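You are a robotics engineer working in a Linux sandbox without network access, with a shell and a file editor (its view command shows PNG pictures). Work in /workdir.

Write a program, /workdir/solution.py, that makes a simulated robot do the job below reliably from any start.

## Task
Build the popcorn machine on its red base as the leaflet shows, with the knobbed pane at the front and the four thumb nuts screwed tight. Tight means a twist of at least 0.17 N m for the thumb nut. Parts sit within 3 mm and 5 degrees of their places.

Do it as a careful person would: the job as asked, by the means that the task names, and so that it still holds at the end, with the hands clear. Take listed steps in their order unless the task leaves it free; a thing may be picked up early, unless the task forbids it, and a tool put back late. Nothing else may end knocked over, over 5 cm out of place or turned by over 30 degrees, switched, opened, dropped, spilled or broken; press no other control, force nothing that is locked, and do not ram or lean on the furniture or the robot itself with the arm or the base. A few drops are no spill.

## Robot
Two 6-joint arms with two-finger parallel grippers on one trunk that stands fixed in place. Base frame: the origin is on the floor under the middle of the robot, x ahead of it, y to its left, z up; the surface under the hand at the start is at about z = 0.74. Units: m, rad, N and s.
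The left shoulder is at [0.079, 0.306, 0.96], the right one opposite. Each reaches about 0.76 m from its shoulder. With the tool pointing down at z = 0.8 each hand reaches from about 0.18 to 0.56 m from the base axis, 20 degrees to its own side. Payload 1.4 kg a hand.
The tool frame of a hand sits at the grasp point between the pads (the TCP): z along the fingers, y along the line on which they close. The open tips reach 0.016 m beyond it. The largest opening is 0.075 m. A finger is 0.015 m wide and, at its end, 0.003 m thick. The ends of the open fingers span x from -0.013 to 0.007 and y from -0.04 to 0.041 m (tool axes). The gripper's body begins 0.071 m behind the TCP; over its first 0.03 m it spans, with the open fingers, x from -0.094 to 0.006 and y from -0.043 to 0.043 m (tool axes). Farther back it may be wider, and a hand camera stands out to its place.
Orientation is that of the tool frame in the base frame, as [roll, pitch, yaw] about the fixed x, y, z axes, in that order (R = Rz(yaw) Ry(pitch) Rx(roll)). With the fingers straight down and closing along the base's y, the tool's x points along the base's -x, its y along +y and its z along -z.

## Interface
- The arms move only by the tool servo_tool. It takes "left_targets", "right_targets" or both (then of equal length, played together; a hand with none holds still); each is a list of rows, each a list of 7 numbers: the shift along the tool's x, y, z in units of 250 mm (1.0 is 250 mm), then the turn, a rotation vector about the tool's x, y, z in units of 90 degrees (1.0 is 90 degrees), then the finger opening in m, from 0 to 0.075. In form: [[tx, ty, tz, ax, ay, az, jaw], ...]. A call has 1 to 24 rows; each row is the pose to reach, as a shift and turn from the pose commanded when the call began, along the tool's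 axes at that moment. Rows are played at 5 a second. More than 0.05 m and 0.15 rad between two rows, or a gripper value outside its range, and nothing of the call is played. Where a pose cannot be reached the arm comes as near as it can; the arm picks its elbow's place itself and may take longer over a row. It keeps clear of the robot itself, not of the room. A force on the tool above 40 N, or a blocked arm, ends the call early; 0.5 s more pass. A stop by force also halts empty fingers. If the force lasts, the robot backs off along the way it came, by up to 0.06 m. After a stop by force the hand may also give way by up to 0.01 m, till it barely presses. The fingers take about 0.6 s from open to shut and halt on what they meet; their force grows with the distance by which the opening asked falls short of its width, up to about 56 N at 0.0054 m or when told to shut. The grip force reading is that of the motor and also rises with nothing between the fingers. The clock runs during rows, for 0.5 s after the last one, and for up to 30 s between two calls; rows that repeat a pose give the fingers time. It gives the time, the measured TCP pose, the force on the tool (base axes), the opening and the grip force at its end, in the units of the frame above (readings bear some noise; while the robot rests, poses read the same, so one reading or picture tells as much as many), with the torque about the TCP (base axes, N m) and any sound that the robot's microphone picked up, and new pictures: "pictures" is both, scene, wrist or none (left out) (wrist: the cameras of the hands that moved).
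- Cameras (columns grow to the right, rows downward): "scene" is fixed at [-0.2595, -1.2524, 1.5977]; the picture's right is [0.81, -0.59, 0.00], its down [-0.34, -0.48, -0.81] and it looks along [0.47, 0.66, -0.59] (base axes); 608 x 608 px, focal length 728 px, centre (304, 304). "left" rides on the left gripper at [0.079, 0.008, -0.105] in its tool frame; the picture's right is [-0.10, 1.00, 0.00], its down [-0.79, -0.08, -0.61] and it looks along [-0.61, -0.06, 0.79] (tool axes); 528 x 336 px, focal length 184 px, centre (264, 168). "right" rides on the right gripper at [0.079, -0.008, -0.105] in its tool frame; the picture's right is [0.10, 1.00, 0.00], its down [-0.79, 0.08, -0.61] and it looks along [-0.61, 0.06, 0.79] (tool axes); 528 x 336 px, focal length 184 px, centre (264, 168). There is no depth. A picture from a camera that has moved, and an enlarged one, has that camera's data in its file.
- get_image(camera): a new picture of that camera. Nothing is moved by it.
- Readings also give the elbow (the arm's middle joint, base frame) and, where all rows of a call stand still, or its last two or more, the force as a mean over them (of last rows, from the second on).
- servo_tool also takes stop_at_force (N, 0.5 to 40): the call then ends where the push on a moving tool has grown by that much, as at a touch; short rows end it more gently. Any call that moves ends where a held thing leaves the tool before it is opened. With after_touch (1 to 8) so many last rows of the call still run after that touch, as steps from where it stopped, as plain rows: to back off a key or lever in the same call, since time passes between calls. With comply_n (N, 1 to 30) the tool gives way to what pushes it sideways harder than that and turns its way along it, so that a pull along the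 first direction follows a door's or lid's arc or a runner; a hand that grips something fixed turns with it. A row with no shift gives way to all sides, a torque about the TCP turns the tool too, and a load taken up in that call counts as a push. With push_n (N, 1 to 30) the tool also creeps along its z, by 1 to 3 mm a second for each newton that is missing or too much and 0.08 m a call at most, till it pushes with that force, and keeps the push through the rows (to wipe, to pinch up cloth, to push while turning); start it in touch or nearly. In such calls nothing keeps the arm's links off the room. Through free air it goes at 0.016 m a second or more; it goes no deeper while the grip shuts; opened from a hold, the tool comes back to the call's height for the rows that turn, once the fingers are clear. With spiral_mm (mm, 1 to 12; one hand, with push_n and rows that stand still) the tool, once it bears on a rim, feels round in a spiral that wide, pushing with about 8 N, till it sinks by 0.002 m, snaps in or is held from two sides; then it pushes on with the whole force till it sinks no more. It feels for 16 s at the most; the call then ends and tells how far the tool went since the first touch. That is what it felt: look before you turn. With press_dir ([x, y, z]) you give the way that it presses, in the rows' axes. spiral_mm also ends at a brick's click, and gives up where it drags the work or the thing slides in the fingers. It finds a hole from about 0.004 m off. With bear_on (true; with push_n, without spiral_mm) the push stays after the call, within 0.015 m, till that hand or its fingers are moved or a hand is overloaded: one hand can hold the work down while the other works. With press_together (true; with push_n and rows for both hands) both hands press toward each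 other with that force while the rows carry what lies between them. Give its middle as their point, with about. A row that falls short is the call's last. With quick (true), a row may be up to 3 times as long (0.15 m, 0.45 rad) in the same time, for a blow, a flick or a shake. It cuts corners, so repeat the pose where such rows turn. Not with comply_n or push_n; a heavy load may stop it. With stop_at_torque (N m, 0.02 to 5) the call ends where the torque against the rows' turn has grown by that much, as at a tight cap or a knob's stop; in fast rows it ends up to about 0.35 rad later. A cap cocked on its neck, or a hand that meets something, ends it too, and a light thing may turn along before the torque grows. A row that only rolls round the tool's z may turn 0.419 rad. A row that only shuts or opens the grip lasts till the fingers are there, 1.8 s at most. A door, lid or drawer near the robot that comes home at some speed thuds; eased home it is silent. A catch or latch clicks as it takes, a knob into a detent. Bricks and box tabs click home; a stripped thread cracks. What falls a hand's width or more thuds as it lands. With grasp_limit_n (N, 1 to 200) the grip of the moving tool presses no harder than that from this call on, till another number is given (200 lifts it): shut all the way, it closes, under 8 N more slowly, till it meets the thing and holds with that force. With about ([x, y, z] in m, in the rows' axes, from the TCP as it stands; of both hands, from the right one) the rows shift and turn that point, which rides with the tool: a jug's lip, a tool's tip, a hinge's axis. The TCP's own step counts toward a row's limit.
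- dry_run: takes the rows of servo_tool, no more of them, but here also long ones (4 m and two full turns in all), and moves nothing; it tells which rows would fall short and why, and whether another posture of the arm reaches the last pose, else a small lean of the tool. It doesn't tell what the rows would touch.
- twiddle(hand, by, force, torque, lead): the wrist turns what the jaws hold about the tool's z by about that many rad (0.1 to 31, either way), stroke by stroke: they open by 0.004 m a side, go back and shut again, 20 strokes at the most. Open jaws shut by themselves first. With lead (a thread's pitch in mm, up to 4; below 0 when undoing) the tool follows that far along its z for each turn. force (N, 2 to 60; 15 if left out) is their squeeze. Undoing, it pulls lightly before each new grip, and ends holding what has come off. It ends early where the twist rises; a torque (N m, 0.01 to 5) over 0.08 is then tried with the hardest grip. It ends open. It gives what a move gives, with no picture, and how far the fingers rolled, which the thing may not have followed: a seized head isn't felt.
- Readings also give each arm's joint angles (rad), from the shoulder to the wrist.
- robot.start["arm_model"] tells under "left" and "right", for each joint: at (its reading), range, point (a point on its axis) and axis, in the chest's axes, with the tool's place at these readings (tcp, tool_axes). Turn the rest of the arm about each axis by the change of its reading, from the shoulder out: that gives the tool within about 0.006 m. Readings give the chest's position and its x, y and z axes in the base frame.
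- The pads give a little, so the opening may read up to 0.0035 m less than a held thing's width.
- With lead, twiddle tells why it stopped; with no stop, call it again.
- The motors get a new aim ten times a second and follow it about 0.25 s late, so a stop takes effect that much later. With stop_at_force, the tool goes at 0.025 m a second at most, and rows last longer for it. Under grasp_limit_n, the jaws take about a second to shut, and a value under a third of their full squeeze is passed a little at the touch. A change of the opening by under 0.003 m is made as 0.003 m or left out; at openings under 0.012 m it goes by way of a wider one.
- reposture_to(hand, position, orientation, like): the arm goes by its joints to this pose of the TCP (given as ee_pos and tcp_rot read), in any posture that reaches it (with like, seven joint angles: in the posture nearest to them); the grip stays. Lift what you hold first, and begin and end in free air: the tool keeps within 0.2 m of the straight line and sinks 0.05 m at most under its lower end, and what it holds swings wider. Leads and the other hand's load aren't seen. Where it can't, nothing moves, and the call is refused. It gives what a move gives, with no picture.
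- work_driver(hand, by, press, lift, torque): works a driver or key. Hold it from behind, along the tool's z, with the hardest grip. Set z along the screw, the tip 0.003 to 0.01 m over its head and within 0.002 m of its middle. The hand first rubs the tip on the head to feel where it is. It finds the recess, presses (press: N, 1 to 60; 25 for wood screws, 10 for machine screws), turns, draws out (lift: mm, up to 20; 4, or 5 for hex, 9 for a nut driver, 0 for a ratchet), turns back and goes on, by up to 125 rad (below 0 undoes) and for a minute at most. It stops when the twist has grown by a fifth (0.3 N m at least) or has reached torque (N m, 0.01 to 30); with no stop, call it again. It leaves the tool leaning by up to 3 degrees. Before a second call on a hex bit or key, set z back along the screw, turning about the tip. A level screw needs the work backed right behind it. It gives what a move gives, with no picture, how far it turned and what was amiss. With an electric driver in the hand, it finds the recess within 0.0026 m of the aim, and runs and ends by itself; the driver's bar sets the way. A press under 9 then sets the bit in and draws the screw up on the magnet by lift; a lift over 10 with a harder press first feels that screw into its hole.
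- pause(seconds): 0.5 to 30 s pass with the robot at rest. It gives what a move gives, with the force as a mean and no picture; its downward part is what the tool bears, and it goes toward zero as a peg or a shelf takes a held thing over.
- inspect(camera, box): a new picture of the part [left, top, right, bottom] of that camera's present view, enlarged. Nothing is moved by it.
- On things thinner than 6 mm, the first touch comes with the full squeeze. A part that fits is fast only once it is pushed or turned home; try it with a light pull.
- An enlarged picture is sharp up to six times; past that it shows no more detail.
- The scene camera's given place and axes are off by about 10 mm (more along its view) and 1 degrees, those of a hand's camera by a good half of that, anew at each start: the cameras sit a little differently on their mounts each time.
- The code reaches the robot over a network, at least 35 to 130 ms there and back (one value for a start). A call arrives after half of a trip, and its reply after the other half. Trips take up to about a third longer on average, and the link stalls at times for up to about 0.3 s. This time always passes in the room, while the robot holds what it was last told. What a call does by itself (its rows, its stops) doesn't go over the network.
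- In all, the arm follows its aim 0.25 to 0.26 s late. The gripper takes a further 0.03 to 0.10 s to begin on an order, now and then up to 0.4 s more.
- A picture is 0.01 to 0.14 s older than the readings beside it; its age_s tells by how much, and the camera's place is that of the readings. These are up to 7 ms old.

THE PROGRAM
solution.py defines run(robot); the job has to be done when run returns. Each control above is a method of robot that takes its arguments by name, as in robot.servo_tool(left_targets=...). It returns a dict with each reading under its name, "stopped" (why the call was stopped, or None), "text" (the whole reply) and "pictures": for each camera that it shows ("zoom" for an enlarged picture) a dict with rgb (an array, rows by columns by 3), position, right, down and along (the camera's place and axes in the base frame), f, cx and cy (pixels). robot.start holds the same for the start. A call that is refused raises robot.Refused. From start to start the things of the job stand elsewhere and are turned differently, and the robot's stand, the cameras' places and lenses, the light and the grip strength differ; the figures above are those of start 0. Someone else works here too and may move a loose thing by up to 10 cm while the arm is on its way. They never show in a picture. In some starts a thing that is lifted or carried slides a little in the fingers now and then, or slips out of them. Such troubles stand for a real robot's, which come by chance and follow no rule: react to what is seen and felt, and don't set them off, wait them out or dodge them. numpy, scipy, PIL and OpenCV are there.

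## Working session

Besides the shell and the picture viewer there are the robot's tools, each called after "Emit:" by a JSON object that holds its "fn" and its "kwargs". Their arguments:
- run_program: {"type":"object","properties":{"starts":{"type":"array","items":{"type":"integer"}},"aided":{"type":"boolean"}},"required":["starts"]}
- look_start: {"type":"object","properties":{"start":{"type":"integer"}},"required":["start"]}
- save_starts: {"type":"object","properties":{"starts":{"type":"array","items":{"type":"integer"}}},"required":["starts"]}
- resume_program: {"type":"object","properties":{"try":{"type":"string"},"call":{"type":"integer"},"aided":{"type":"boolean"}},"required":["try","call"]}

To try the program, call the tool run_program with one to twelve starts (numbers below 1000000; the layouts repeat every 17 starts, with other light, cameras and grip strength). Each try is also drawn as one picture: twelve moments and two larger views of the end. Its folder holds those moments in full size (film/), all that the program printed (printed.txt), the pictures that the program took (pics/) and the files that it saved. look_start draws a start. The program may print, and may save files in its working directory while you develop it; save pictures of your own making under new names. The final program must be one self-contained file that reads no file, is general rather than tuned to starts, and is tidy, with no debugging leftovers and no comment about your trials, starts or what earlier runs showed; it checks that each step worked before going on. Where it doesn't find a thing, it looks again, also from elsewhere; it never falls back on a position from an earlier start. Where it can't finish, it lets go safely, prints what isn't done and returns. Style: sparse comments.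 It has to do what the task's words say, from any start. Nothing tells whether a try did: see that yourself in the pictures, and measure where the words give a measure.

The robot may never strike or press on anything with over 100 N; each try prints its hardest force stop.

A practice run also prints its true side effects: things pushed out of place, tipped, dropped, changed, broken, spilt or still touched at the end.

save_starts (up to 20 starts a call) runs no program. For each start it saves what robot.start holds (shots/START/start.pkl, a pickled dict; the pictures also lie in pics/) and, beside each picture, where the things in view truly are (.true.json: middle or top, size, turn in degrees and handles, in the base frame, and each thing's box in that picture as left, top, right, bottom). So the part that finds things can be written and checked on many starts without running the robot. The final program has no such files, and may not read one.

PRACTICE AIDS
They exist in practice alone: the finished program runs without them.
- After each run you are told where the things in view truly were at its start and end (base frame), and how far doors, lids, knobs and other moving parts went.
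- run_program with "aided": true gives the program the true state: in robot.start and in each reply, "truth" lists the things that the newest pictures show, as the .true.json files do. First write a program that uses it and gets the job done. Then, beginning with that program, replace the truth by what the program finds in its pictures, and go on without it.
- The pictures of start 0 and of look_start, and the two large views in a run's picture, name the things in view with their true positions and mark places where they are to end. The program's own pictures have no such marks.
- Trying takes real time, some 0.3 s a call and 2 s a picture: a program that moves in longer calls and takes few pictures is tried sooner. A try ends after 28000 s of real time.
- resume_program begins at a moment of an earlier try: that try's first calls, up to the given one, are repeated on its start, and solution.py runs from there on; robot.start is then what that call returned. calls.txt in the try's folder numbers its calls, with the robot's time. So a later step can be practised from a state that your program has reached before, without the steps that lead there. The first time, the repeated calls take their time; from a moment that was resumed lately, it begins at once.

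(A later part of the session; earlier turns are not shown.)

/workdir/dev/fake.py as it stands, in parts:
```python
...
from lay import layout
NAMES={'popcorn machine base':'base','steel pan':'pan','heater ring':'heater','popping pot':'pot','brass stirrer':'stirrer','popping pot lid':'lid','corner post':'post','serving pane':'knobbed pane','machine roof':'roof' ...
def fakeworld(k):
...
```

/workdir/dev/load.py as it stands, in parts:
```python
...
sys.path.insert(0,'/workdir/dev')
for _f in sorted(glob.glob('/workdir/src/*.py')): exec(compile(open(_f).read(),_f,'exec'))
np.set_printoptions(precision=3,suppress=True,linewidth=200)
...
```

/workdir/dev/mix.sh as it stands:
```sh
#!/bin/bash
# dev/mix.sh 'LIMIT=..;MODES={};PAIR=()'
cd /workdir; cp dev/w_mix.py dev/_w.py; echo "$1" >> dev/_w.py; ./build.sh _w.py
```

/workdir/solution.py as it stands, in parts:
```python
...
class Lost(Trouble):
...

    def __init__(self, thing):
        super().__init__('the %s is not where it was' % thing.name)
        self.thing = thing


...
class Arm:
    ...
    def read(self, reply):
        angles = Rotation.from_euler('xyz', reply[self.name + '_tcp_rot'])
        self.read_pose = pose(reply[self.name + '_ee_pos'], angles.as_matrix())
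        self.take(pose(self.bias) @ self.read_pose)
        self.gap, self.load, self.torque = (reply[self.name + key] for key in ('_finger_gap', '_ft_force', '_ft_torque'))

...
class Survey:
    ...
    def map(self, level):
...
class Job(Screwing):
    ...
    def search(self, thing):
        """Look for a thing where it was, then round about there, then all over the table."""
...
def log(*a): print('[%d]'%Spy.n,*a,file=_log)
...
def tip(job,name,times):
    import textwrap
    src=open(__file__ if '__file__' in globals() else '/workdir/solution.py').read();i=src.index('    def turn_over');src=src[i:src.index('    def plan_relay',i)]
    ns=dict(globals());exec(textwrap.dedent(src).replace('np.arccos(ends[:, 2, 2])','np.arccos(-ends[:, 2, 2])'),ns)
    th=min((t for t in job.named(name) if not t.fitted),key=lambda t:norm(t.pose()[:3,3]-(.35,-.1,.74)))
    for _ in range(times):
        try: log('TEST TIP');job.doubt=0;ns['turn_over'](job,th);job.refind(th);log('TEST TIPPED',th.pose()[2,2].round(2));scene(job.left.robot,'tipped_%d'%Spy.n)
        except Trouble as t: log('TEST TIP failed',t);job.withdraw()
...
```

```bash
cd /workdir && cat src/78_assembly.py src/79_screwing.py src/80_job.py
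```

```text
# ---------------------------------------------------------------- fitting the parts

SLACK = spread_of(0.15, 1.5)
PLACED = spread_of(3, 30)
WOBBLE = {'post': spread_of(0.3, 11), 'roof': spread_of((1.2, 1.2, 0.4), (3, 3, 10)), 'stud': spread_of((2, 2, 1), 3)}


def circling(count, turns):
    angles = np.arange(count) * 2 * PI * turns / count
    return np.c_[np.cos(angles), np.sin(angles), 0 * angles] * np.minimum(1, np.arange(count)[::-1, None] / 3)


class Fitting(Moving):
    """Fits the part in the right hand; poses and forces are in the base's frame, points in the part's."""

    def where(self):
        return inv(self.base.pose()) @ self.right.held.pose()

    def tool_for(self, T):
        return self.base.pose() @ T @ inv(self.right.held.local)

    def bear(self, poses, force=0 * Z, at=0 * Z):
        if not self.right.steer(self.tool_for(poses), force @ self.base.pose()[:3, :3].T, apply(self.right.held.local, at)):
            raise Trouble('the right arm was stopped')

    def lean(self, point):
        """How far the mates stand from their goals near this point."""
        shifts, weights = [0 * Z], [1]
        for mate in [mate for mate in self.mates if mate.name == self.mates[-1].name]:
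            near = apply(inv(mate.goal), point).clip(mate.shape.hull.min(0), mate.shape.hull.max(0))
            shifts.append(apply(mate.local, near) - apply(mate.goal, near))
            weights.append((norm(apply(mate.goal, near) - point) + 0.01) ** -4)
        return np.average(shifts, 0, weights) * (1, 1, 0)

    def sight(self, thing, at=0 * Z):
        """Measure the base, a part and its mates with both cameras; the left camera's own error is worked out with them."""
        bodies, focus = [self.base, thing, *self.mates], apply(thing.pose(), at)
        level = upright((*self.base.pose()[:2, 3], self.table + BASE_TOP), yaw_of(self.base.pose()))
        priors, spreads = zip((level, STEADY), in_hand(thing) if self.right.held is thing else (thing.pose(), PLACED),
                              *((level @ mate.local, WOBBLE[mate.name]) for mate in self.mates))
        total = np.linalg.inv(block_diag(*spreads, 2 * STEADY))
        pulls, maps, shown = np.zeros(len(total)), np.eye(len(total)).reshape(len(bodies) + 1, 6, -1), set()
        for k in range(2, len(bodies)):
            maps[k, :, :6] = lever(priors[k][:3, 3] - level[:3, 3])
        watched = bodies[any(mate.name == 'roof' for mate in self.mates):]
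        for arm in (self.right, self.left):
            pictures = [arm.close_up(np.concatenate([body.points(0.008) for body in watched])), arm.close_up(around(focus, 0.025))]
            for k in (0, *range(2, len(bodies)), 1):
                body, prior = bodies[k], priors[k]
                if body not in watched or self.blind(arm, body):
                    continue
                depends = maps[k] + lever(prior[:3, 3] - focus) @ maps[-1] * (arm is self.left)
                gain = np.linalg.solve(total, depends.T).T
                found = self.match(self.views(body.shape, pictures, body), nudge(prior, gain @ pulls),
                                   spreads[k] / (6 if body in shown else 2) + gain @ depends.T,
                                   slips(thing) if body is self.right.held and body not in shown else ())
                if found:
                    T, _, information, pull = found
                    damped = depends.T @ np.linalg.inv(2 * np.eye(6) + information @ SLACK)
                    total += damped @ information @ depends
                    pulls += damped @ (pull + information @ diff(T, prior))
                    shown.add(body)
        if shown <= {thing} or thing not in shown:
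            raise Lost(self.base if shown <= {thing} else thing)
        steps = maps @ np.linalg.solve(total, pulls)
        log('   sight', *(diff(nudge(prior, step), body.pose()) * 1000 for body, prior, step in zip(bodies[:2], priors, steps)), steps[-1] * 1000)
        for body, prior, step in zip(bodies, priors, steps):
            body.put(nudge(prior, step), body.carrier)
        log('   leans', [self.lean(apply(mate.goal, mate.shape.hull[:, 2].max() * Z))[:2] * 1000 for mate in self.mates])

    def hover(self, wanted, at=0 * Z, tolerance=0.002):
        """Bring the held part to a pose, by sight; gives that pose as shifted with the mates."""
        thing = self.right.held
        target = pose(self.lean(apply(wanted, at))) @ wanted
        for _ in range(4):
            self.right.reach(self.tool_for(target), 0.004, 0.008)
            self.sight(thing, at)
            if not thing.shape.period:
                respin = spun(yaw_of(inv(self.where()) @ wanted))
                thing.local, thing.grip = thing.local @ respin, inv(respin) @ thing.grip
            target = pose(self.lean(apply(wanted, at))) @ wanted
            miss = diff(self.where() @ pose(at), target @ pose(at))
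            log('hover', miss * 1000)
            miss = norm(miss * (1, 1, 0.5, 0.05, 0.05, 0.05))
            if miss < tolerance:
                break
        if miss > 2 * tolerance:
            raise Trouble('the %s could not be held over its place' % thing.name)
        return target

    def approach(self, rim, depth):
        """Hold the part over its seat, with the left camera watching its foot."""
        arm, thing = self.right, self.right.held
        self.rest(self.left)
        height = next((h for h in (0.055, 0.04) if thing.kind.passable and np.isfinite(self.awkwardness(up(h) @ rim))), 0.025)
        self.travel(arm, arm.joints(self.tool_for(up(height) @ rim))[0])
        watched = apply(self.base.pose() @ up(0.003) @ rim, thing.foot())
        tools = self.tool_for(up(np.array([0, -depth / 2, -depth])) @ rim)
        self.view(self.left, thing, watched, 0.2, unit(watched.mean(0) - (arm.pose() @ arm.mount)[:3, 3]),
                  arm.joints(np.r_[tools, tools[2:] @ up(-0.035)])[0])
        if thing.kind.passable:
            self.sight(thing)
        self.check_hold(arm)
        self.hover(up(0.015) @ rim, tolerance=0.005)

    def awkwardness(self, T):
        tools = self.tool_for(T)[None, None]
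        return (self.effort(self.right, tools) + self.crowding(self.right, tools, self.right.gap, [self.right.held]))[0]

    def tuck(self, rim, attempt):
        """Start a square foot in its socket: lean it, dip the low corner in, slide that home and straighten up."""
        side = self.right.held.grip[:3, 1]
        corners = [0.01 * (i * np.cross(side, Z) + j * side) for i, j in CORNERS]
        leanings = [rim @ about(corner, np.cross(Z, unit(corner)) * 0.14) for corner in corners]
        (usable,) = cheapest(np.array([self.awkwardness(T) for T in leanings]) + 0.3 * (CORNERS[:, 0] < 0), 3)
        if not len(usable):
            raise Trouble('there is no room to lean the post')
        corner, leaning = corners[usable[attempt % len(usable)]], leanings[usable[attempt % len(usable)]]
        toward = rim[:3, :3] @ unit(corner)
        short = pose(-0.004 * toward) @ leaning
        self.hover(up(0.003) @ short, corner)
        self.bear(between(up(0.003) @ short, up(-0.002) @ short, 6), np.linspace(0, -1.5, 6)[:, None] * Z, corner)
        log('  landed', (apply(self.where(), corner) - apply(rim, corner)) * 1000, toward, self.right.force())
        self.bear(between(up(-0.002) @ short, up(-0.003) @ leaning, 8), np.linspace(0.2, 1.5, 8)[:, None] * toward - 1.5 * Z, corner)
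        log('  slid', (apply(self.where(), corner) - apply(rim, corner)) * 1000)
        twist = spun(0.025 * circling(16, 4)[:, 0])
        self.bear(between(up(-0.003) @ leaning, up(-0.006) @ rim, 16) @ twist, np.linspace(1.2, 0.3, 16)[:, None] * toward - 2 * Z, corner)
        log('  straight', diff(self.where(), rim) * 1000)
        return norm(diff(self.where(), rim)[:2]) < 0.004

    def catch(self, T, corner, way, bias=0 * Z):
        """Lower a corner into its groove; if it lands beside it, push it across till it drops in."""
        spot, along, stray = apply(T, corner), np.cross(way, Z), 0.0
        self.bear(between(self.where(), up(-0.004) @ T, 6), np.linspace(0, 1, 6)[:, None] * bias, corner)
        if (apply(self.where(), corner) - spot) @ way > 0.003:
            way = -way
        for push in np.arange(0, 3.1, 0.3):
            moved = apply(self.where(), corner) - spot
            log('  catch', round(push, 1), round(moved @ way * 1000, 1), moved * 1000, self.right.force())
            if moved[2] < -0.0035 or moved @ way > 0.008:
                return abs(moved @ way) < 0.008
            stray = np.clip(stray + 0.6 * moved @ along, -0.003, 0.003)
            aim = (moved @ way + 0.001) * way - stray * along + (min(moved[2], 0.001) - 0.003) * Z
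            self.bear([pose(aim) @ T] * 2, bias + push * way - 1.2 * Z, corner)
        return False

    def lodge(self, T, corner, along, across):
        """Press a pane's end against its post and work it from side to side; True if it has gone home in the groove."""
        sway = circling(18, 2)[:, 1:2] * across
        self.bear(pose(0.0035 * sway + 0.002 * along) @ between(self.where(), T, 18), 0.5 * along + 0.4 * sway, corner)
        moved = apply(self.where(), corner) - apply(T, corner)
        log('  lodged', round(moved @ along * 1000, 1), round(moved @ across * 1000, 1), round(moved[2] * 1000, 1))
        return moved @ along > -0.0005 and abs(moved @ across) < 0.006

    def slot(self, rim, attempt):
        """Start a plate in its grooves: first the end under the hand, with the other lifted clear of its stud, then that."""
        plate, way = self.right.held, (-1) ** attempt
        half = plate.shape.hull[:, 0].max()
        rigid, side = plate.name == 'sign', np.sign(plate.grip[0, 3] - 0.02 * plate.grip[0, 2])
        end, tilt = min(itertools.product((1, -1), (0.12,) if rigid else (0.2, 0.16)),
                        key=lambda lean: self.awkwardness(rim @ about(lean[0] * half * X, lean[0] * lean[1] * Y)) - 0.4 * lean[0] * side - 9 * lean[1])
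        first, along, across, inset = end * half * X, end * rim[:3, 0], way * rim[:3, 1], 0.002 if rigid else 0.0008
        short, dip = MM * np.array((5, (5, 3, 2.5, 4)[attempt]) if rigid else ((1.5, 4.5, 0.8, 6.5)[attempt], 8))
        start = pose(0.003 * Z - inset * across - short * along) @ rim @ about(first, tilt * end * Y)
        log('  slot', end, tilt, way)
        if not self.catch(up(-0.003) @ self.hover(start, first), first, across):
            return False
        raised = about(first, 0.0015 / half * end * Y)
        dipped = rim @ about(-first, dip / (2 * half) * end * Y) @ about(first, inset / (2 * half) * way * end * Z) @ raised
        if not rigid and not self.lodge(dipped, first, along, across):
            return False
        over = self.hover(pose((0.0017 if rigid else 0.0007) * along) @ dipped, -first, 0.003 if rigid else 0.002)
        log('  second', (apply(self.where(), -first) - apply(over, -first)) * 1000, (apply(self.where(), first) - apply(rim, first)) * 1000, along, across)
        return self.catch(over @ inv(raised), -first, across, 0.8 * rigid * along)

    def above(self, T):
        """How far the highest corner of the held part still is above where it would be at T."""
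        hull = self.right.held.shape.hull
        return (apply(self.where(), hull) - apply(T, hull))[:, 2].max()

    def settle(self, T, deep):
        """Land the held part at T and circle ever wider, bearing lightly, till all of it has dropped this deep."""
        self.bear(between(self.where(), up(-deep - 0.0015) @ T, 5))
        for radius in (3, 4, 5, 6, 7):
            log('  settle', radius, round(-self.above(T) * 1000, 1), diff(self.where(), T) * 1000, self.right.force())
            if self.above(T) < -deep:
                break
            T = pose((self.where() - T)[:3, 3] * (0.3, 0.3, 0)) @ T
            rounds = radius * MM * circling(16, 1.75) + (min(self.above(T), 0) - 0.0003 * radius) * Z
            self.bear(pose(rounds) @ T @ spun(0.015 * circling(16, 4)[:, 0]), -2 * Z)
        return self.above(T) < -deep

    def sink(self, goal, sway):
        """Lower the held part to its goal by stages, circling where it sticks; True once it is there."""
        stalls = 0
        for _ in range(16):
            strength, low = min(0.3 + 0.35 * stalls, 1), max(self.above(goal) - (0.015 if stalls else 0.03), 0)
            heights = np.r_[np.linspace(self.where()[2, 3] - goal[2, 3], low, 6)[1:], [low] * 8 * bool(stalls or not low)]
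            rounds = circling(len(heights), len(heights) / 6)
            self.bear(up(heights) @ goal @ spun(0.02 * strength * rounds[:, 0]), rounds * sway * strength - (2 + 2 * strength) * Z)
            log('  sunk', stalls, diff(self.where(), goal) * 1000)
            if stalls > (self.right.held.name == 'pan') and self.where()[2, 3] - goal[2, 3] < (0.0038 if self.mates else 0.002):
                foot = self.right.held.foot()
                return norm((apply(self.where(), foot) - apply(goal, foot))[:, :2], axis=1).max() < 0.008
            stalls = stalls + 1 if not low or self.above(goal) > low + 0.006 else 0
            if stalls == 4:
                break
        return False


# ---------------------------------------------------------------- the thumb nuts

TIGHT = 0.32
WRIST_FRICTION = 0.11
NUT_OPENING = 0.037
RUN_DOWN = 4.5


class Screwing(Fitting):
    def stroke(self, goal, tilt):
        """The longest run of tool poses, at this tilt, that turns a nut at this goal clockwise."""
        place, arm = (self.base.pose() @ goal)[:3, 3], self.right
        tools = astride(place + 0.0205 * Z, bearing(arm, place) - degrees(-150, 150, 7.5), np.full(41, tilt))
        free = self.effort(arm, up(np.array([0, 0.03]))[None] @ tools[:, None]) < 1.0
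        free[free] = np.isfinite(self.crowding(arm, up(0.002) @ tools[free][:, None], NUT_OPENING, self.named('nut')))
        return max((tools[i:j] for i, j in np.flatnonzero(np.diff(np.r_[0, free, 0])).reshape(-1, 2)), key=len, default=tools[:0])[:24]

    def stroke_costs(self, goal):
        """For each grip on a nut, how short a stroke it allows."""
        lengths = np.array([len(self.stroke(goal, tilt)) for tilt in TILTS])
        log('strokes', lengths)
        costs = np.where(lengths > 6, 1.2 * (1 - lengths / max(lengths.max(), 1)) + 0.5 * (TILTS > 0.65), np.inf)
        return np.resize(costs, len(KINDS['nut'].grips))

    def on_stud(self, height):
        self.sight(self.right.held)
        offset = diff(self.where(), self.mates[-1].local)
        log('  PROBE', offset[:3] * 1000)
        return norm(offset[:2]) < 0.003 and offset[2] < height

    def start_nut(self, goal, depth):
        """Set the held nut on its stud and give it a first turn."""
        arm, nut, stud = self.right, self.right.held, self.mates[-1]
        tools = self.stroke(goal, np.arccos(-nut.grip[2, 2]) * -np.sign(nut.grip[2, 0]))
        if len(tools) < 5:
            raise Trouble('there is no room to turn the nut')
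        poses = goal @ spun(yaw_of(inv(self.base.pose() @ goal) @ tools @ inv(nut.grip)))
        self.approach(up(depth) @ poses[0], depth)
        for _ in range(5):
            over = self.hover(up(depth + 0.003) @ poses[0], tolerance=0.0015)
            self.settle(up(stud.local[2, 3] + depth - over[2, 3]) @ over, 0.0015)
            if self.on_stud(depth - 0.001):
                break
            self.bear(between(self.where(), up(0.002) @ over, 4))
            if self.on_stud(depth + 0.0005):
                break
        else:
            raise Trouble('the nut missed its stud')
        poses = up(-0.001) @ pose(self.where()[:3, 3] - goal[:3, 3]) @ poses
        self.rest(self.left)
        arm.grip(0, 2, grasp_limit_n=15)
        self.bear(poses, -2.5 * Z)
        log('  nut turned', diff(self.where(), goal)[:3] * 1000, arm.torque)
        self.let_go(arm, self.base)
        nut.turns = len(poses) / 48

    def pinch(self, nut, squeeze):
        self.right.grip(0, 2, grasp_limit_n=squeeze)
        if not nut.kind.least < self.right.gap < nut.kind.width + 0.004:
            self.right.grip(NUT_OPENING)
            raise Lost(nut)

    def twist(self, T, place):
        """The torque that resists the right hand, at T, about the upright through a place."""
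        return self.right.torque[2] + np.cross(T[:3, 3] - place, self.right.load)[2] - WRIST_FRICTION

    def wring(self, tools, place):
        """Turn on in small steps, feeling the twist; True once it is enough."""
        arm, angle, twists = self.right, 0.0, [0, 0]
        while angle < 0.13 * (len(tools) - 1) and arm.gap > KINDS['nut'].least:
            T = about(place, -angle * Z) @ tools[0]
            arm.steer([T] * 2, -0.7 * Z)
            twists.append(self.twist(T, place))
            twist = np.mean(twists[-3:])
            log('   wring', round(angle * 1000), round(-diff(arm.pose(), tools[0])[5] * 1000), round(arm.torque[2], 2), round(twists[-1], 2), diff(arm.pose(), T)[:3] * 1000, round(arm.gap * 1000, 1))
            if twist > TIGHT or (angle > 0.4 and twist < 0.05):
                return twist > TIGHT
            angle += min((TIGHT - twist) / 7 + 0.01, 0.035)
        return False

    def tighten(self, nut, goal):
        """Run the nut down with a light grip till it binds, then wring it with a hard one."""
        arm, lengths = self.right, [len(self.stroke(goal, tilt)) - 8 * abs(tilt) for tilt in TILTS[:-1]]
        seat = pose(self.lean(goal[:3, 3])) @ goal
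        tools, place = self.stroke(seat, TILTS[np.argmax(lengths)]), (self.base.pose() @ seat)[:3, 3]
        self.rest(self.left)
        arm.jaw = NUT_OPENING
        self.travel(arm, arm.joints(up(0.03) @ tools[0])[0])
        binds = bound = tight = False
        for _ in range(int(12 * 48 / len(tools))):
            if norm(diff(arm.pose(), tools[0])[:3]) > 0.002:
                arm.reach(tools[0], 0.002, 0.006)
            self.pinch(nut, 200 if binds else 14)
            if binds:
                tight, bound, binds = self.wring(tools, place), True, False
            else:
                binds = not arm.steer(tools[1:], -0.7 * Z, stop_at_torque=0.1) or self.twist(tools[-1], place) > 0.1
                log('  stroke', _, len(tools), round(arm.torque[2], 2), round(arm.gap * 1000, 1), diff(arm.pose(), tools[-1]) * 1000)
            done = norm(diff(tools, arm.pose())[:, 3:], axis=1).argmin()
            nut.turns += done / 48
            arm.grip(NUT_OPENING, 3)
            if tight:
                break
            arm.steer(tools[done::-1])
        arm.line(up(0.03) @ arm.pose())
        nut.local = up(0.003 * (not bound)) @ seat
        log('turns', nut.turns, tight)
        if not tight:
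            nut.turns *= bound
            raise Trouble('the nut did not come tight')


# ---------------------------------------------------------------- the job

ATTEMPTS = 8


class Job(Screwing):
    def seat(self, goal, depth):
        """Fit the held part at its goal, which lies this far below where it first meets its seat."""
        thing, rim = self.right.held, up(depth) @ goal
        self.approach(rim, depth)
        for attempt in range(4):
            if thing.name == 'post':
                started = self.tuck(rim, attempt)
            elif thing.kind.passable:
                started = self.slot(rim, attempt)
            else:
                aside = 0.0025 * (attempt > 0) * turn(2, 2.1 * attempt + 5 * self.doubt) @ X
                over = up(-0.004) @ self.hover(pose(aside + 0.004 * Z) @ rim)
                started = not self.mates or self.settle(over, 0.003)
            if started and self.sink(pose(self.lean(goal[:3, 3]) * (thing.name != 'roof')) @ goal, 1 if thing.kind.level > 0.06 else 4):
                return
            self.bear(between(self.where(), up(0.008) @ rim, 4 + int(depth / 0.01)))
        raise Trouble('the %s did not go in' % thing.name)

    def misfit(self, thing, goal):
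        """How far a part on the base is from its goal; under 1 will do."""
        middle = thing.shape.hull[:, 2].max() / 2 * Z
        shift = (apply(thing.local, middle) - apply(goal, middle) - self.lean(apply(goal, middle))) @ goal[:3, :3]
        askew = wrap(yaw_of(inv(goal) @ thing.local), thing.shape.period) if thing.shape.period and thing.name != 'stirrer' else 0
        play = (7, 4.5) if thing.kind.passable else {'lid': 2.7, 'nut': 7}.get(thing.name, 4.5)
        return max(norm(shift[:2] / play) / MM, shift[2] / (0.003 if self.mates or thing.name == 'post' else 0.002), -shift[2] / 0.005,
                   norm(thing.local[:2, 2]) / (0.02 if thing.name == 'pan' else 0.09), abs(askew) / (0.2 if thing.name == 'post' else 0.07))

    def sits(self, thing, goal):
        """Whether a part has come to rest at its goal; before saying no, both cameras look again from new places."""
        for again in (False, True):
            for arm in (self.right, self.left) * again:
                self.rest(self.left)
                self.view(arm, thing, thing.points()[::6], 0.2)
            try:
                self.sight(thing)
            except Lost:
                if again:
                    raise
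                continue
            log('PLACED', thing.name, diff(thing.local, goal) * 1000, round(self.misfit(thing, goal), 2))
            if self.misfit(thing, goal) < 1:
                return True
        return False

    def install(self, thing, goal, depth):
        if thing.name == 'nut':
            if thing.carrier is not self.base or not thing.turns or norm(diff(thing.local, goal)[:2]) > 0.008:
                self.fetch(thing, turned(up(0.005) @ goal, 0), depth, self.stroke_costs(goal))
                self.start_nut(goal, depth)
            self.tighten(thing, goal)
        elif thing.carrier is not self.base or self.misfit(thing, goal) > 1:
            goal = self.fetch(thing, turned(goal, thing.shape.period), depth)
            self.seat(goal, depth)
            self.let_go(self.right, self.base)
        if thing.turns < RUN_DOWN and not self.sits(thing, goal):
            raise Trouble('the %s does not sit right' % thing.name)
        thing.fitted, thing.goal = True, goal
        thing.local = pose((thing.local - goal)[:3, 3] * (1, 1, 0) * (thing.name in ('roof', 'nut'))) @ goal
        self.rest(self.left)

    def back_off(self):
        for arm in sorted((self.left, self.right), key=lambda arm: bool(arm.held)):
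            arm.sag = arm.sag * bool(arm.held)
            for _ in range(6 if arm.held else 2):
                if self.clearance(arm, arm.q, arm.gap, load=arm.held and (arm.held, arm.held.local))[0] > 0.012:
                    break
                arm.line(up(0.03) @ arm.pose() if arm.held else arm.pose() @ up(-0.03))

    def nearest_first(self, place):
        return sorted((self.left, self.right), key=lambda arm: norm(place - shoulder(arm.side)))

    def confirm(self, thing, T):
        """Take a close look at a loose thing that may be at T, and see how it lies; False if it is not there."""
        before = thing.carrier, thing.local
        thing.put(T)
        for arm in self.nearest_first(T[:3, 3]):
            try:
                self.view(arm, thing, thing.points()[::6], 0.16)
            except Trouble:
                continue
            picture = arm.close_up(thing.points(0.025))
            shot('posture_%d' % Spy.n, picture)
            score, seen_at = Survey(self, [picture]).locate(thing)
            if score > 0.25 and thing.distance(apply(seen_at, thing.shape.hull)).min() < 0.005:
                thing.put(seen_at)
                return True
            self.rest(arm)
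            break
        thing.carrier, thing.local = before
        return False

    def search(self, thing):
        """Look for a thing where it was, then round about there, then all over the table."""
        place, pictures, wrong = thing.pose()[:3, 3], [], []
        if thing.carrier is None:
            place = np.r_[place[:2], self.table]
        arms = self.nearest_first(place)
        for arm in arms:
            self.rest(arm)
            arm.jaw = arm.jaw if arm.held else OPEN
        for arm in arms:
            try:
                self.view(arm, thing, around(place + 0.05 * Z, 0.03), 0.28)
            except Trouble:
                continue
            pictures.append(arm.close_up(around(place, 0.13)))
            shot('lost_%d' % Spy.n, pictures[-1])
            shown = self.look(arm, thing, 2 * NUDGED)
            self.rest(arm)
            if shown and thing.name in TUMBLERS and thing.carrier is None:
                self.confirm(thing, thing.pose())
            if shown:
                return
        for shift in (None, 0, 0.15):
            for arm in arms * (shift is not None):
                pictures += self.sweep(arm, shift)
                self.rest(arm)
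            for _ in range(2):
                score, T = Survey(self, pictures).locate(thing, wrong)
                if score > 0.25 and T[2, 2] > 0.9 and thing.name not in TUMBLERS:
                    return thing.put(T)
                if score < 0.07 or not thing.kind.falls:
                    break
                if self.confirm(thing, T):
                    return
                wrong.append(Thing('wrong place', thing.shape, T))
        raise Trouble('the %s was not found again' % thing.name)

    def refind(self, thing):
        if isinstance(thing.carrier, Arm):
            self.travel(thing.carrier, thing.carrier.joints(up(0.02) @ thing.carrier.pose())[0])
            return
        if thing.dropped:
            below = upright((*thing.pose()[:2, 3], self.table + thing.kind.floor), yaw_of(thing.pose()))
            thing.local, thing.dropped = thing.home if norm((below - thing.home)[:2, 3]) < 0.02 else below, False
        self.search(thing)

    def persist(self, action, *arguments):
        """Carry a step through, getting clear and looking again whenever it fails."""
        lost = None
        for attempt in range(ATTEMPTS):
            self.doubt = min(0.2 * attempt, 0.8)
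            try:
                if attempt:
                    self.back_off()
                if lost:
                    self.refind(lost)
                    lost = None
                return action(*arguments)
            except (Trouble, ValueError, IndexError, self.right.robot.Refused) as trouble:
                log('TROUBLE', trouble, where_from(self))
                print('Setback:', trouble)
                lost, last = getattr(trouble, 'thing', lost), trouble
        raise Trouble(last)

    def steps(self):
        """The leaflet's steps: part, its place on the base (mm), its turn, and how deep it goes in (mm)."""
        for name, z, depth in (('pan', -4, 58.5), ('heater', -0.8, 55), ('pot', 20.5, 34), ('stirrer', 24.6, 30), ('lid', 64.5, 4)):
            if min(self.take_costs(arm, self.named(name)[0]).min() for arm in (self.left, self.right)) == np.inf:
                self.persist(self.bring_base)
            yield name, (0, 0, z), 0, depth
        self.persist(self.bring_base)
        self.persist(self.keep_in_reach, self.named('roof')[0], up(0.13), 0.017)
        sockets = sorted(SOCKETS, key=lambda at: -norm(apply(self.base.pose(), np.r_[at, 0] * MM) - shoulder(-1)))
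        yield from (('post', (*at, -27), 0, 27) for at in sockets)
        yield from (('narrow pane', (way * sockets[0][0], 0, 0), PI / 2, 130) for way in (1, -1))
        yield from (('wide pane', (0, 65, 0), 0, 130), ('knobbed pane', (0, -65, 0), 0, 130), ('roof', (0, 0, 130), 0, 17))
        yield from (('nut', (*at, 138), 0, 9) for at in sockets)
        yield from (('cup', (0, 36, 119.7), 0, 18.3), ('sign', (0, -10, 143), 0, 15))

    def step(self, name, at, yaw, depth):
        thing = min((thing for thing in self.named(name) if not thing.fitted),
                    key=lambda thing: (name == 'nut' and min(self.take_costs(self.right, thing).min(), self.take_costs(self.left, thing).min() + 1),
                                       thing.pose()[0, 3]))
        goal = upright(np.array(at) * MM, yaw)
        self.mates = [mate for mate in self.things if mate.fitted and mate.name in WOBBLE
                      and mate.distance(apply(self.base.pose() @ goal, thing.shape.hull)).min() < 0.011]
        if name == 'nut':
            self.mates = [*self.named('roof'), Thing('stud', stud_shape(), goal, self.base)]
        self.persist(self.install, thing, goal, depth * MM)

    def put_back(self, arm):
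        """Set a held thing down where it was taken, or failing that on whatever is below it."""
        if arm.held and self.doubt < 0.3:
            self.rest(self.other(arm))
            self.set_down(arm, arm.held.home)
        elif arm.held:
            arm.line(up(self.table - arm.held.points()[:, 2].min()) @ arm.pose(), 0.005, stop_at_force=8)
            self.let_go(arm)

    def withdraw(self):
        """Put down whatever is still held and take both hands away."""
        for action in (self.put_back, self.rest):
            for arm in (self.left, self.right):
                try:
                    self.persist(action, arm)
                except Trouble as trouble:
                    print('While withdrawing:', trouble)


def run(robot):
    job = Job(robot)
    try:
        job.learn()
        for step in job.steps():
            job.step(*step)
    except Trouble as trouble:
        print('Stopped:', trouble)
    job.withdraw()
    left = [thing.name for thing in job.things if thing.kind and not thing.fitted and thing.name != 'base']
    print('Not done: ' + (', '.join(left) or 'everything') if left or not job.named('nut') else 'The popcorn machine is built.')
```

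```bash
cd /workdir && find runs -type f | wc -l; du -sh runs/* | sort -h | tail -5; find runs -name "cp_drag.pkl" -o -name "cp_learn.pkl" | tail -20
rm -rf runs/*/fits runs/*/pics runs/*/film src_bak5 src_bak6 src_bak7; find runs -type f | wc -l; du -sh runs tmp shots
cat > final.py <<'EOF'
"""Builds the tidy program from src/: python final.py [out]"""
import ast,glob,re,sys,py_compile
out=sys.argv[1] if len(sys.argv)>1 else '/workdir/solution.py'
text=''.join(open(f).read() for f in sorted(glob.glob('/workdir/src/*.py')))
lines=text.split('\n');drop=set()
for node in ast.walk(ast.parse(text)):
    for field in('body','orelse','finalbody'):
        block=getattr(node,field,None)
        if not isinstance(block,list): continue
        dev=[s for s in block if isinstance(s,ast.Expr) and isinstance(s.value,ast.Call) and getattr(s.value.func,'id','') in('log','seen','shot','probe')]
        assert not dev or len(dev)<len(block),lines[dev[0].lineno-1]
        for s in dev: drop|=set(range(s.lineno-1,s.end_lineno))
text='\n'.join(l for k,l in enumerate(lines) if k not in drop)
text=re.sub(r'\n+(# -{20,} [^\n]*)\n+',r'\n\n\n\1\n\n',text)
text=re.sub(r'\n{4,}','\n\n\n',text).rstrip('\n')+'\n'
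open(out,'w').write(text);py_compile.compile(out,doraise=True)
tree=ast.parse(text)
names=[n.id for n in ast.walk(tree) if isinstance(n,ast.Name) and isinstance(n.ctx,ast.Load)]+[n.attr for n in ast.walk(tree) if isinstance(n,ast.Attribute) and isinstance(n.ctx,ast.Load)]
print('lines',text.count('\n'),'longest',max(map(len,text.split('\n'))))
print('dev names',[n for n in('log','seen','shot','probe','Spy','where_from','truth','open') if re.search(r'(?<![\w.])%s[(.]'%n,text)])
print('unused defs',[n.name for n in ast.walk(tree) if isinstance(n,(ast.FunctionDef,ast.ClassDef)) and n.name not in names and n.name not in('run','__init__')])
top=[t for s in tree.body if isinstance(s,ast.Assign) for x in s.targets for t in ast.walk(x) if isinstance(t,ast.Name)]
print('unused globals',[t.id for t in top if t.id not in names])
print('unused attributes',sorted({n.attr for n in ast.walk(tree) if isinstance(n,ast.Attribute) and isinstance(n.ctx,ast.Store) and n.attr not in names}))
for f in ast.walk(tree):
    if isinstance(f,ast.FunctionDef):
        ns=[n for n in ast.walk(f) if isinstance(n,ast.Name)];used={n.id for n in ns if isinstance(n.ctx,ast.Load)}
        idle=({n.id for n in ns if isinstance(n.ctx,ast.Store)}|{a.arg for a in f.args.args})-used-{'_','self'}
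        if idle: print('unused in',f.name,idle)
EOF
python final.py tmp/tidy.py
cat > dev/sum.sh <<'EOF'
#!/bin/bash
# dev/sum.sh RUN [width] : troubles of each start
for d in /workdir/runs/$1*; do [ -f $d/log.txt ] || continue
echo "== $(basename $d) $(grep -a ' END ' $d/log.txt | cut -c1-60) refused $(grep -ac REFUSED $d/log.txt)"
awk '/\] STEP /{s=$3} /\] TROUBLE|GAVE UP|Traceback|Error|TEST |turns .*False/{print "  s" s, $0}' $d/log.txt | sed 's/persist>//;s/install>//' | cut -c1-${2:-140}
done
EOF
chmod +x dev/sum.sh
```

```text
8072
304M	runs/027_start7
344M	runs/030_start22
434M	runs/030_start20
447M	runs/030_start19
510M	runs/030_start17
runs/022_start7/cp_drag.pkl
runs/029_start22/cp_learn.pkl
runs/029_start22/cp_drag.pkl
runs/013_start7/cp_learn.pkl
runs/029_start19/cp_learn.pkl
runs/029_start19/cp_drag.pkl
runs/027_start4/cp_learn.pkl
runs/027_start4/cp_drag.pkl
runs/021_start7/cp_drag.pkl
runs/027_start7/cp_learn.pkl
runs/027_start7/cp_drag.pkl
runs/029_start18/cp_learn.pkl
runs/029_start18/cp_drag.pkl
runs/029_start20/cp_learn.pkl
runs/029_start20/cp_drag.pkl
runs/027_start1/cp_learn.pkl
runs/027_start1/cp_drag.pkl
runs/027_start2/cp_learn.pkl
runs/029_start21/cp_learn.pkl
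runs/029_start21/cp_drag.pkl
624
599M	runs
13M	tmp
54M	shots
lines 2381 longest 172
dev names ['seen']
unused defs []
unused globals []
unused attributes []
```

```bash
cd /workdir && grep -n "seen[(.]" tmp/tidy.py; awk 'length>160{print FILENAME": "FNR": "length}' tmp/tidy.py; (time timeout 550 python dev/sim.py 3 2>&1 | grep -v "^   " | tail -25)
```

```text
615:    if not seen.any():
tmp/tidy.py: 1810: 172
0 pan cpu 2 sim 43 pics 16 calls 21
1 heater cpu 2 sim 45 pics 16 calls 23
2 pot cpu 2 sim 41 pics 16 calls 22
3 stirrer cpu 2 sim 38 pics 16 calls 20
4 lid cpu 2 sim 39 pics 16 calls 19
5 post cpu 3 sim 54 pics 16 calls 26
6 post cpu 3 sim 52 pics 16 calls 23
7 post cpu 3 sim 88 pics 20 calls 44
8 post cpu 4 sim 83 pics 20 calls 43
9 narrow pane cpu 4 sim 68 pics 21 calls 33
10 narrow pane cpu 1 sim 64 pics 21 calls 32
11 wide pane cpu 3 sim 64 pics 21 calls 32
12 knobbed pane cpu 2 sim 60 pics 21 calls 29
13 roof cpu 2 sim 48 pics 16 calls 24
Traceback (most recent call last):
  File "/workdir/dev/sim.py", line 69, in <module>
  File "/workdir/src/80_job.py", line 180, in step
ValueError: min() iterable argument is empty
real	0m37.933s
user	0m39.204s
sys	0m1.971s
```

```bash
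cd /workdir && sed -i "s/'kernel cup':'cup'}/'kernel cup':'cup','thumb nut':'nut'}/" dev/fake.py && (time timeout 550 python dev/sim.py 3 14 2>&1 | grep -v "^   " | tail -9); dev/mix.sh 'LIMIT=200;MODES={};SETS={};DROP={};TIPS={}'
```

```text
Traceback (most recent call last):
  File "/workdir/dev/sim.py", line 69, in <module>
  File "/workdir/src/80_job.py", line 180, in step
ValueError: min() iterable argument is empty
2537
real	0m2.252s
user	0m2.783s
sys	0m0.145s
```

```bash
cd /workdir && cat dev/lay.py | head -20; (time timeout 550 python dev/sim.py 029_start21/cp_drag.pkl 12 2>&1 | grep -v "^   " | tail -9)
```

```text
import json,glob,numpy as np
def layout(k):
    out={}
    for f in sorted(glob.glob('/workdir/shots/%d/pics/*.true.json'%k)):
        for t in json.load(open(f))['things']:
            out[(t['name'],tuple(t['centre']))]=t
    return list(out.values())
if __name__=='__main__':
    import cv2
    from util import mont
    ims=[]
    for k in range(17):
        im=np.full((400,400,3),255,np.uint8);s=300
        def P(x,y): return (int(160-y*s),int(330-x*s))
        for t in layout(k):
            c=t['centre'];a=np.radians(t['yaw']);R=np.array([[np.cos(a),-np.sin(a)],[np.sin(a),np.cos(a)]])
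            pts=[P(*(c[:2]+R@[i*t['size'][0]/2,j*t['size'][1]/2])) for i,j in((1,1),(-1,1),(-1,-1),(1,-1))]
            n=t['name']
            if any(w in n for w in('pot','ring','cup','stirrer')): cv2.circle(im,P(*c[:2]),int(t['size'][0]/2*s),(0,0,255),1)
            else: cv2.polylines(im,[np.array(pts)],True,(255,0,0) if 'base' in n else (0,0,0),1)
12 knobbed pane cpu 3 sim 58 pics 21 calls 29
13 roof cpu 2 sim 51 pics 16 calls 23
14 nut cpu 4 sim 105 pics 20 calls 48
15 nut cpu 3 sim 121 pics 20 calls 57
16 nut cpu 5 sim 120 pics 20 calls 57
17 nut cpu 10 sim 159 pics 24 calls 75
18 cup cpu 5 sim 52 pics 16 calls 25
19 sign cpu 4 sim 79 pics 22 calls 44
real	0m37.149s
user	0m39.980s
sys	0m1.061s
```

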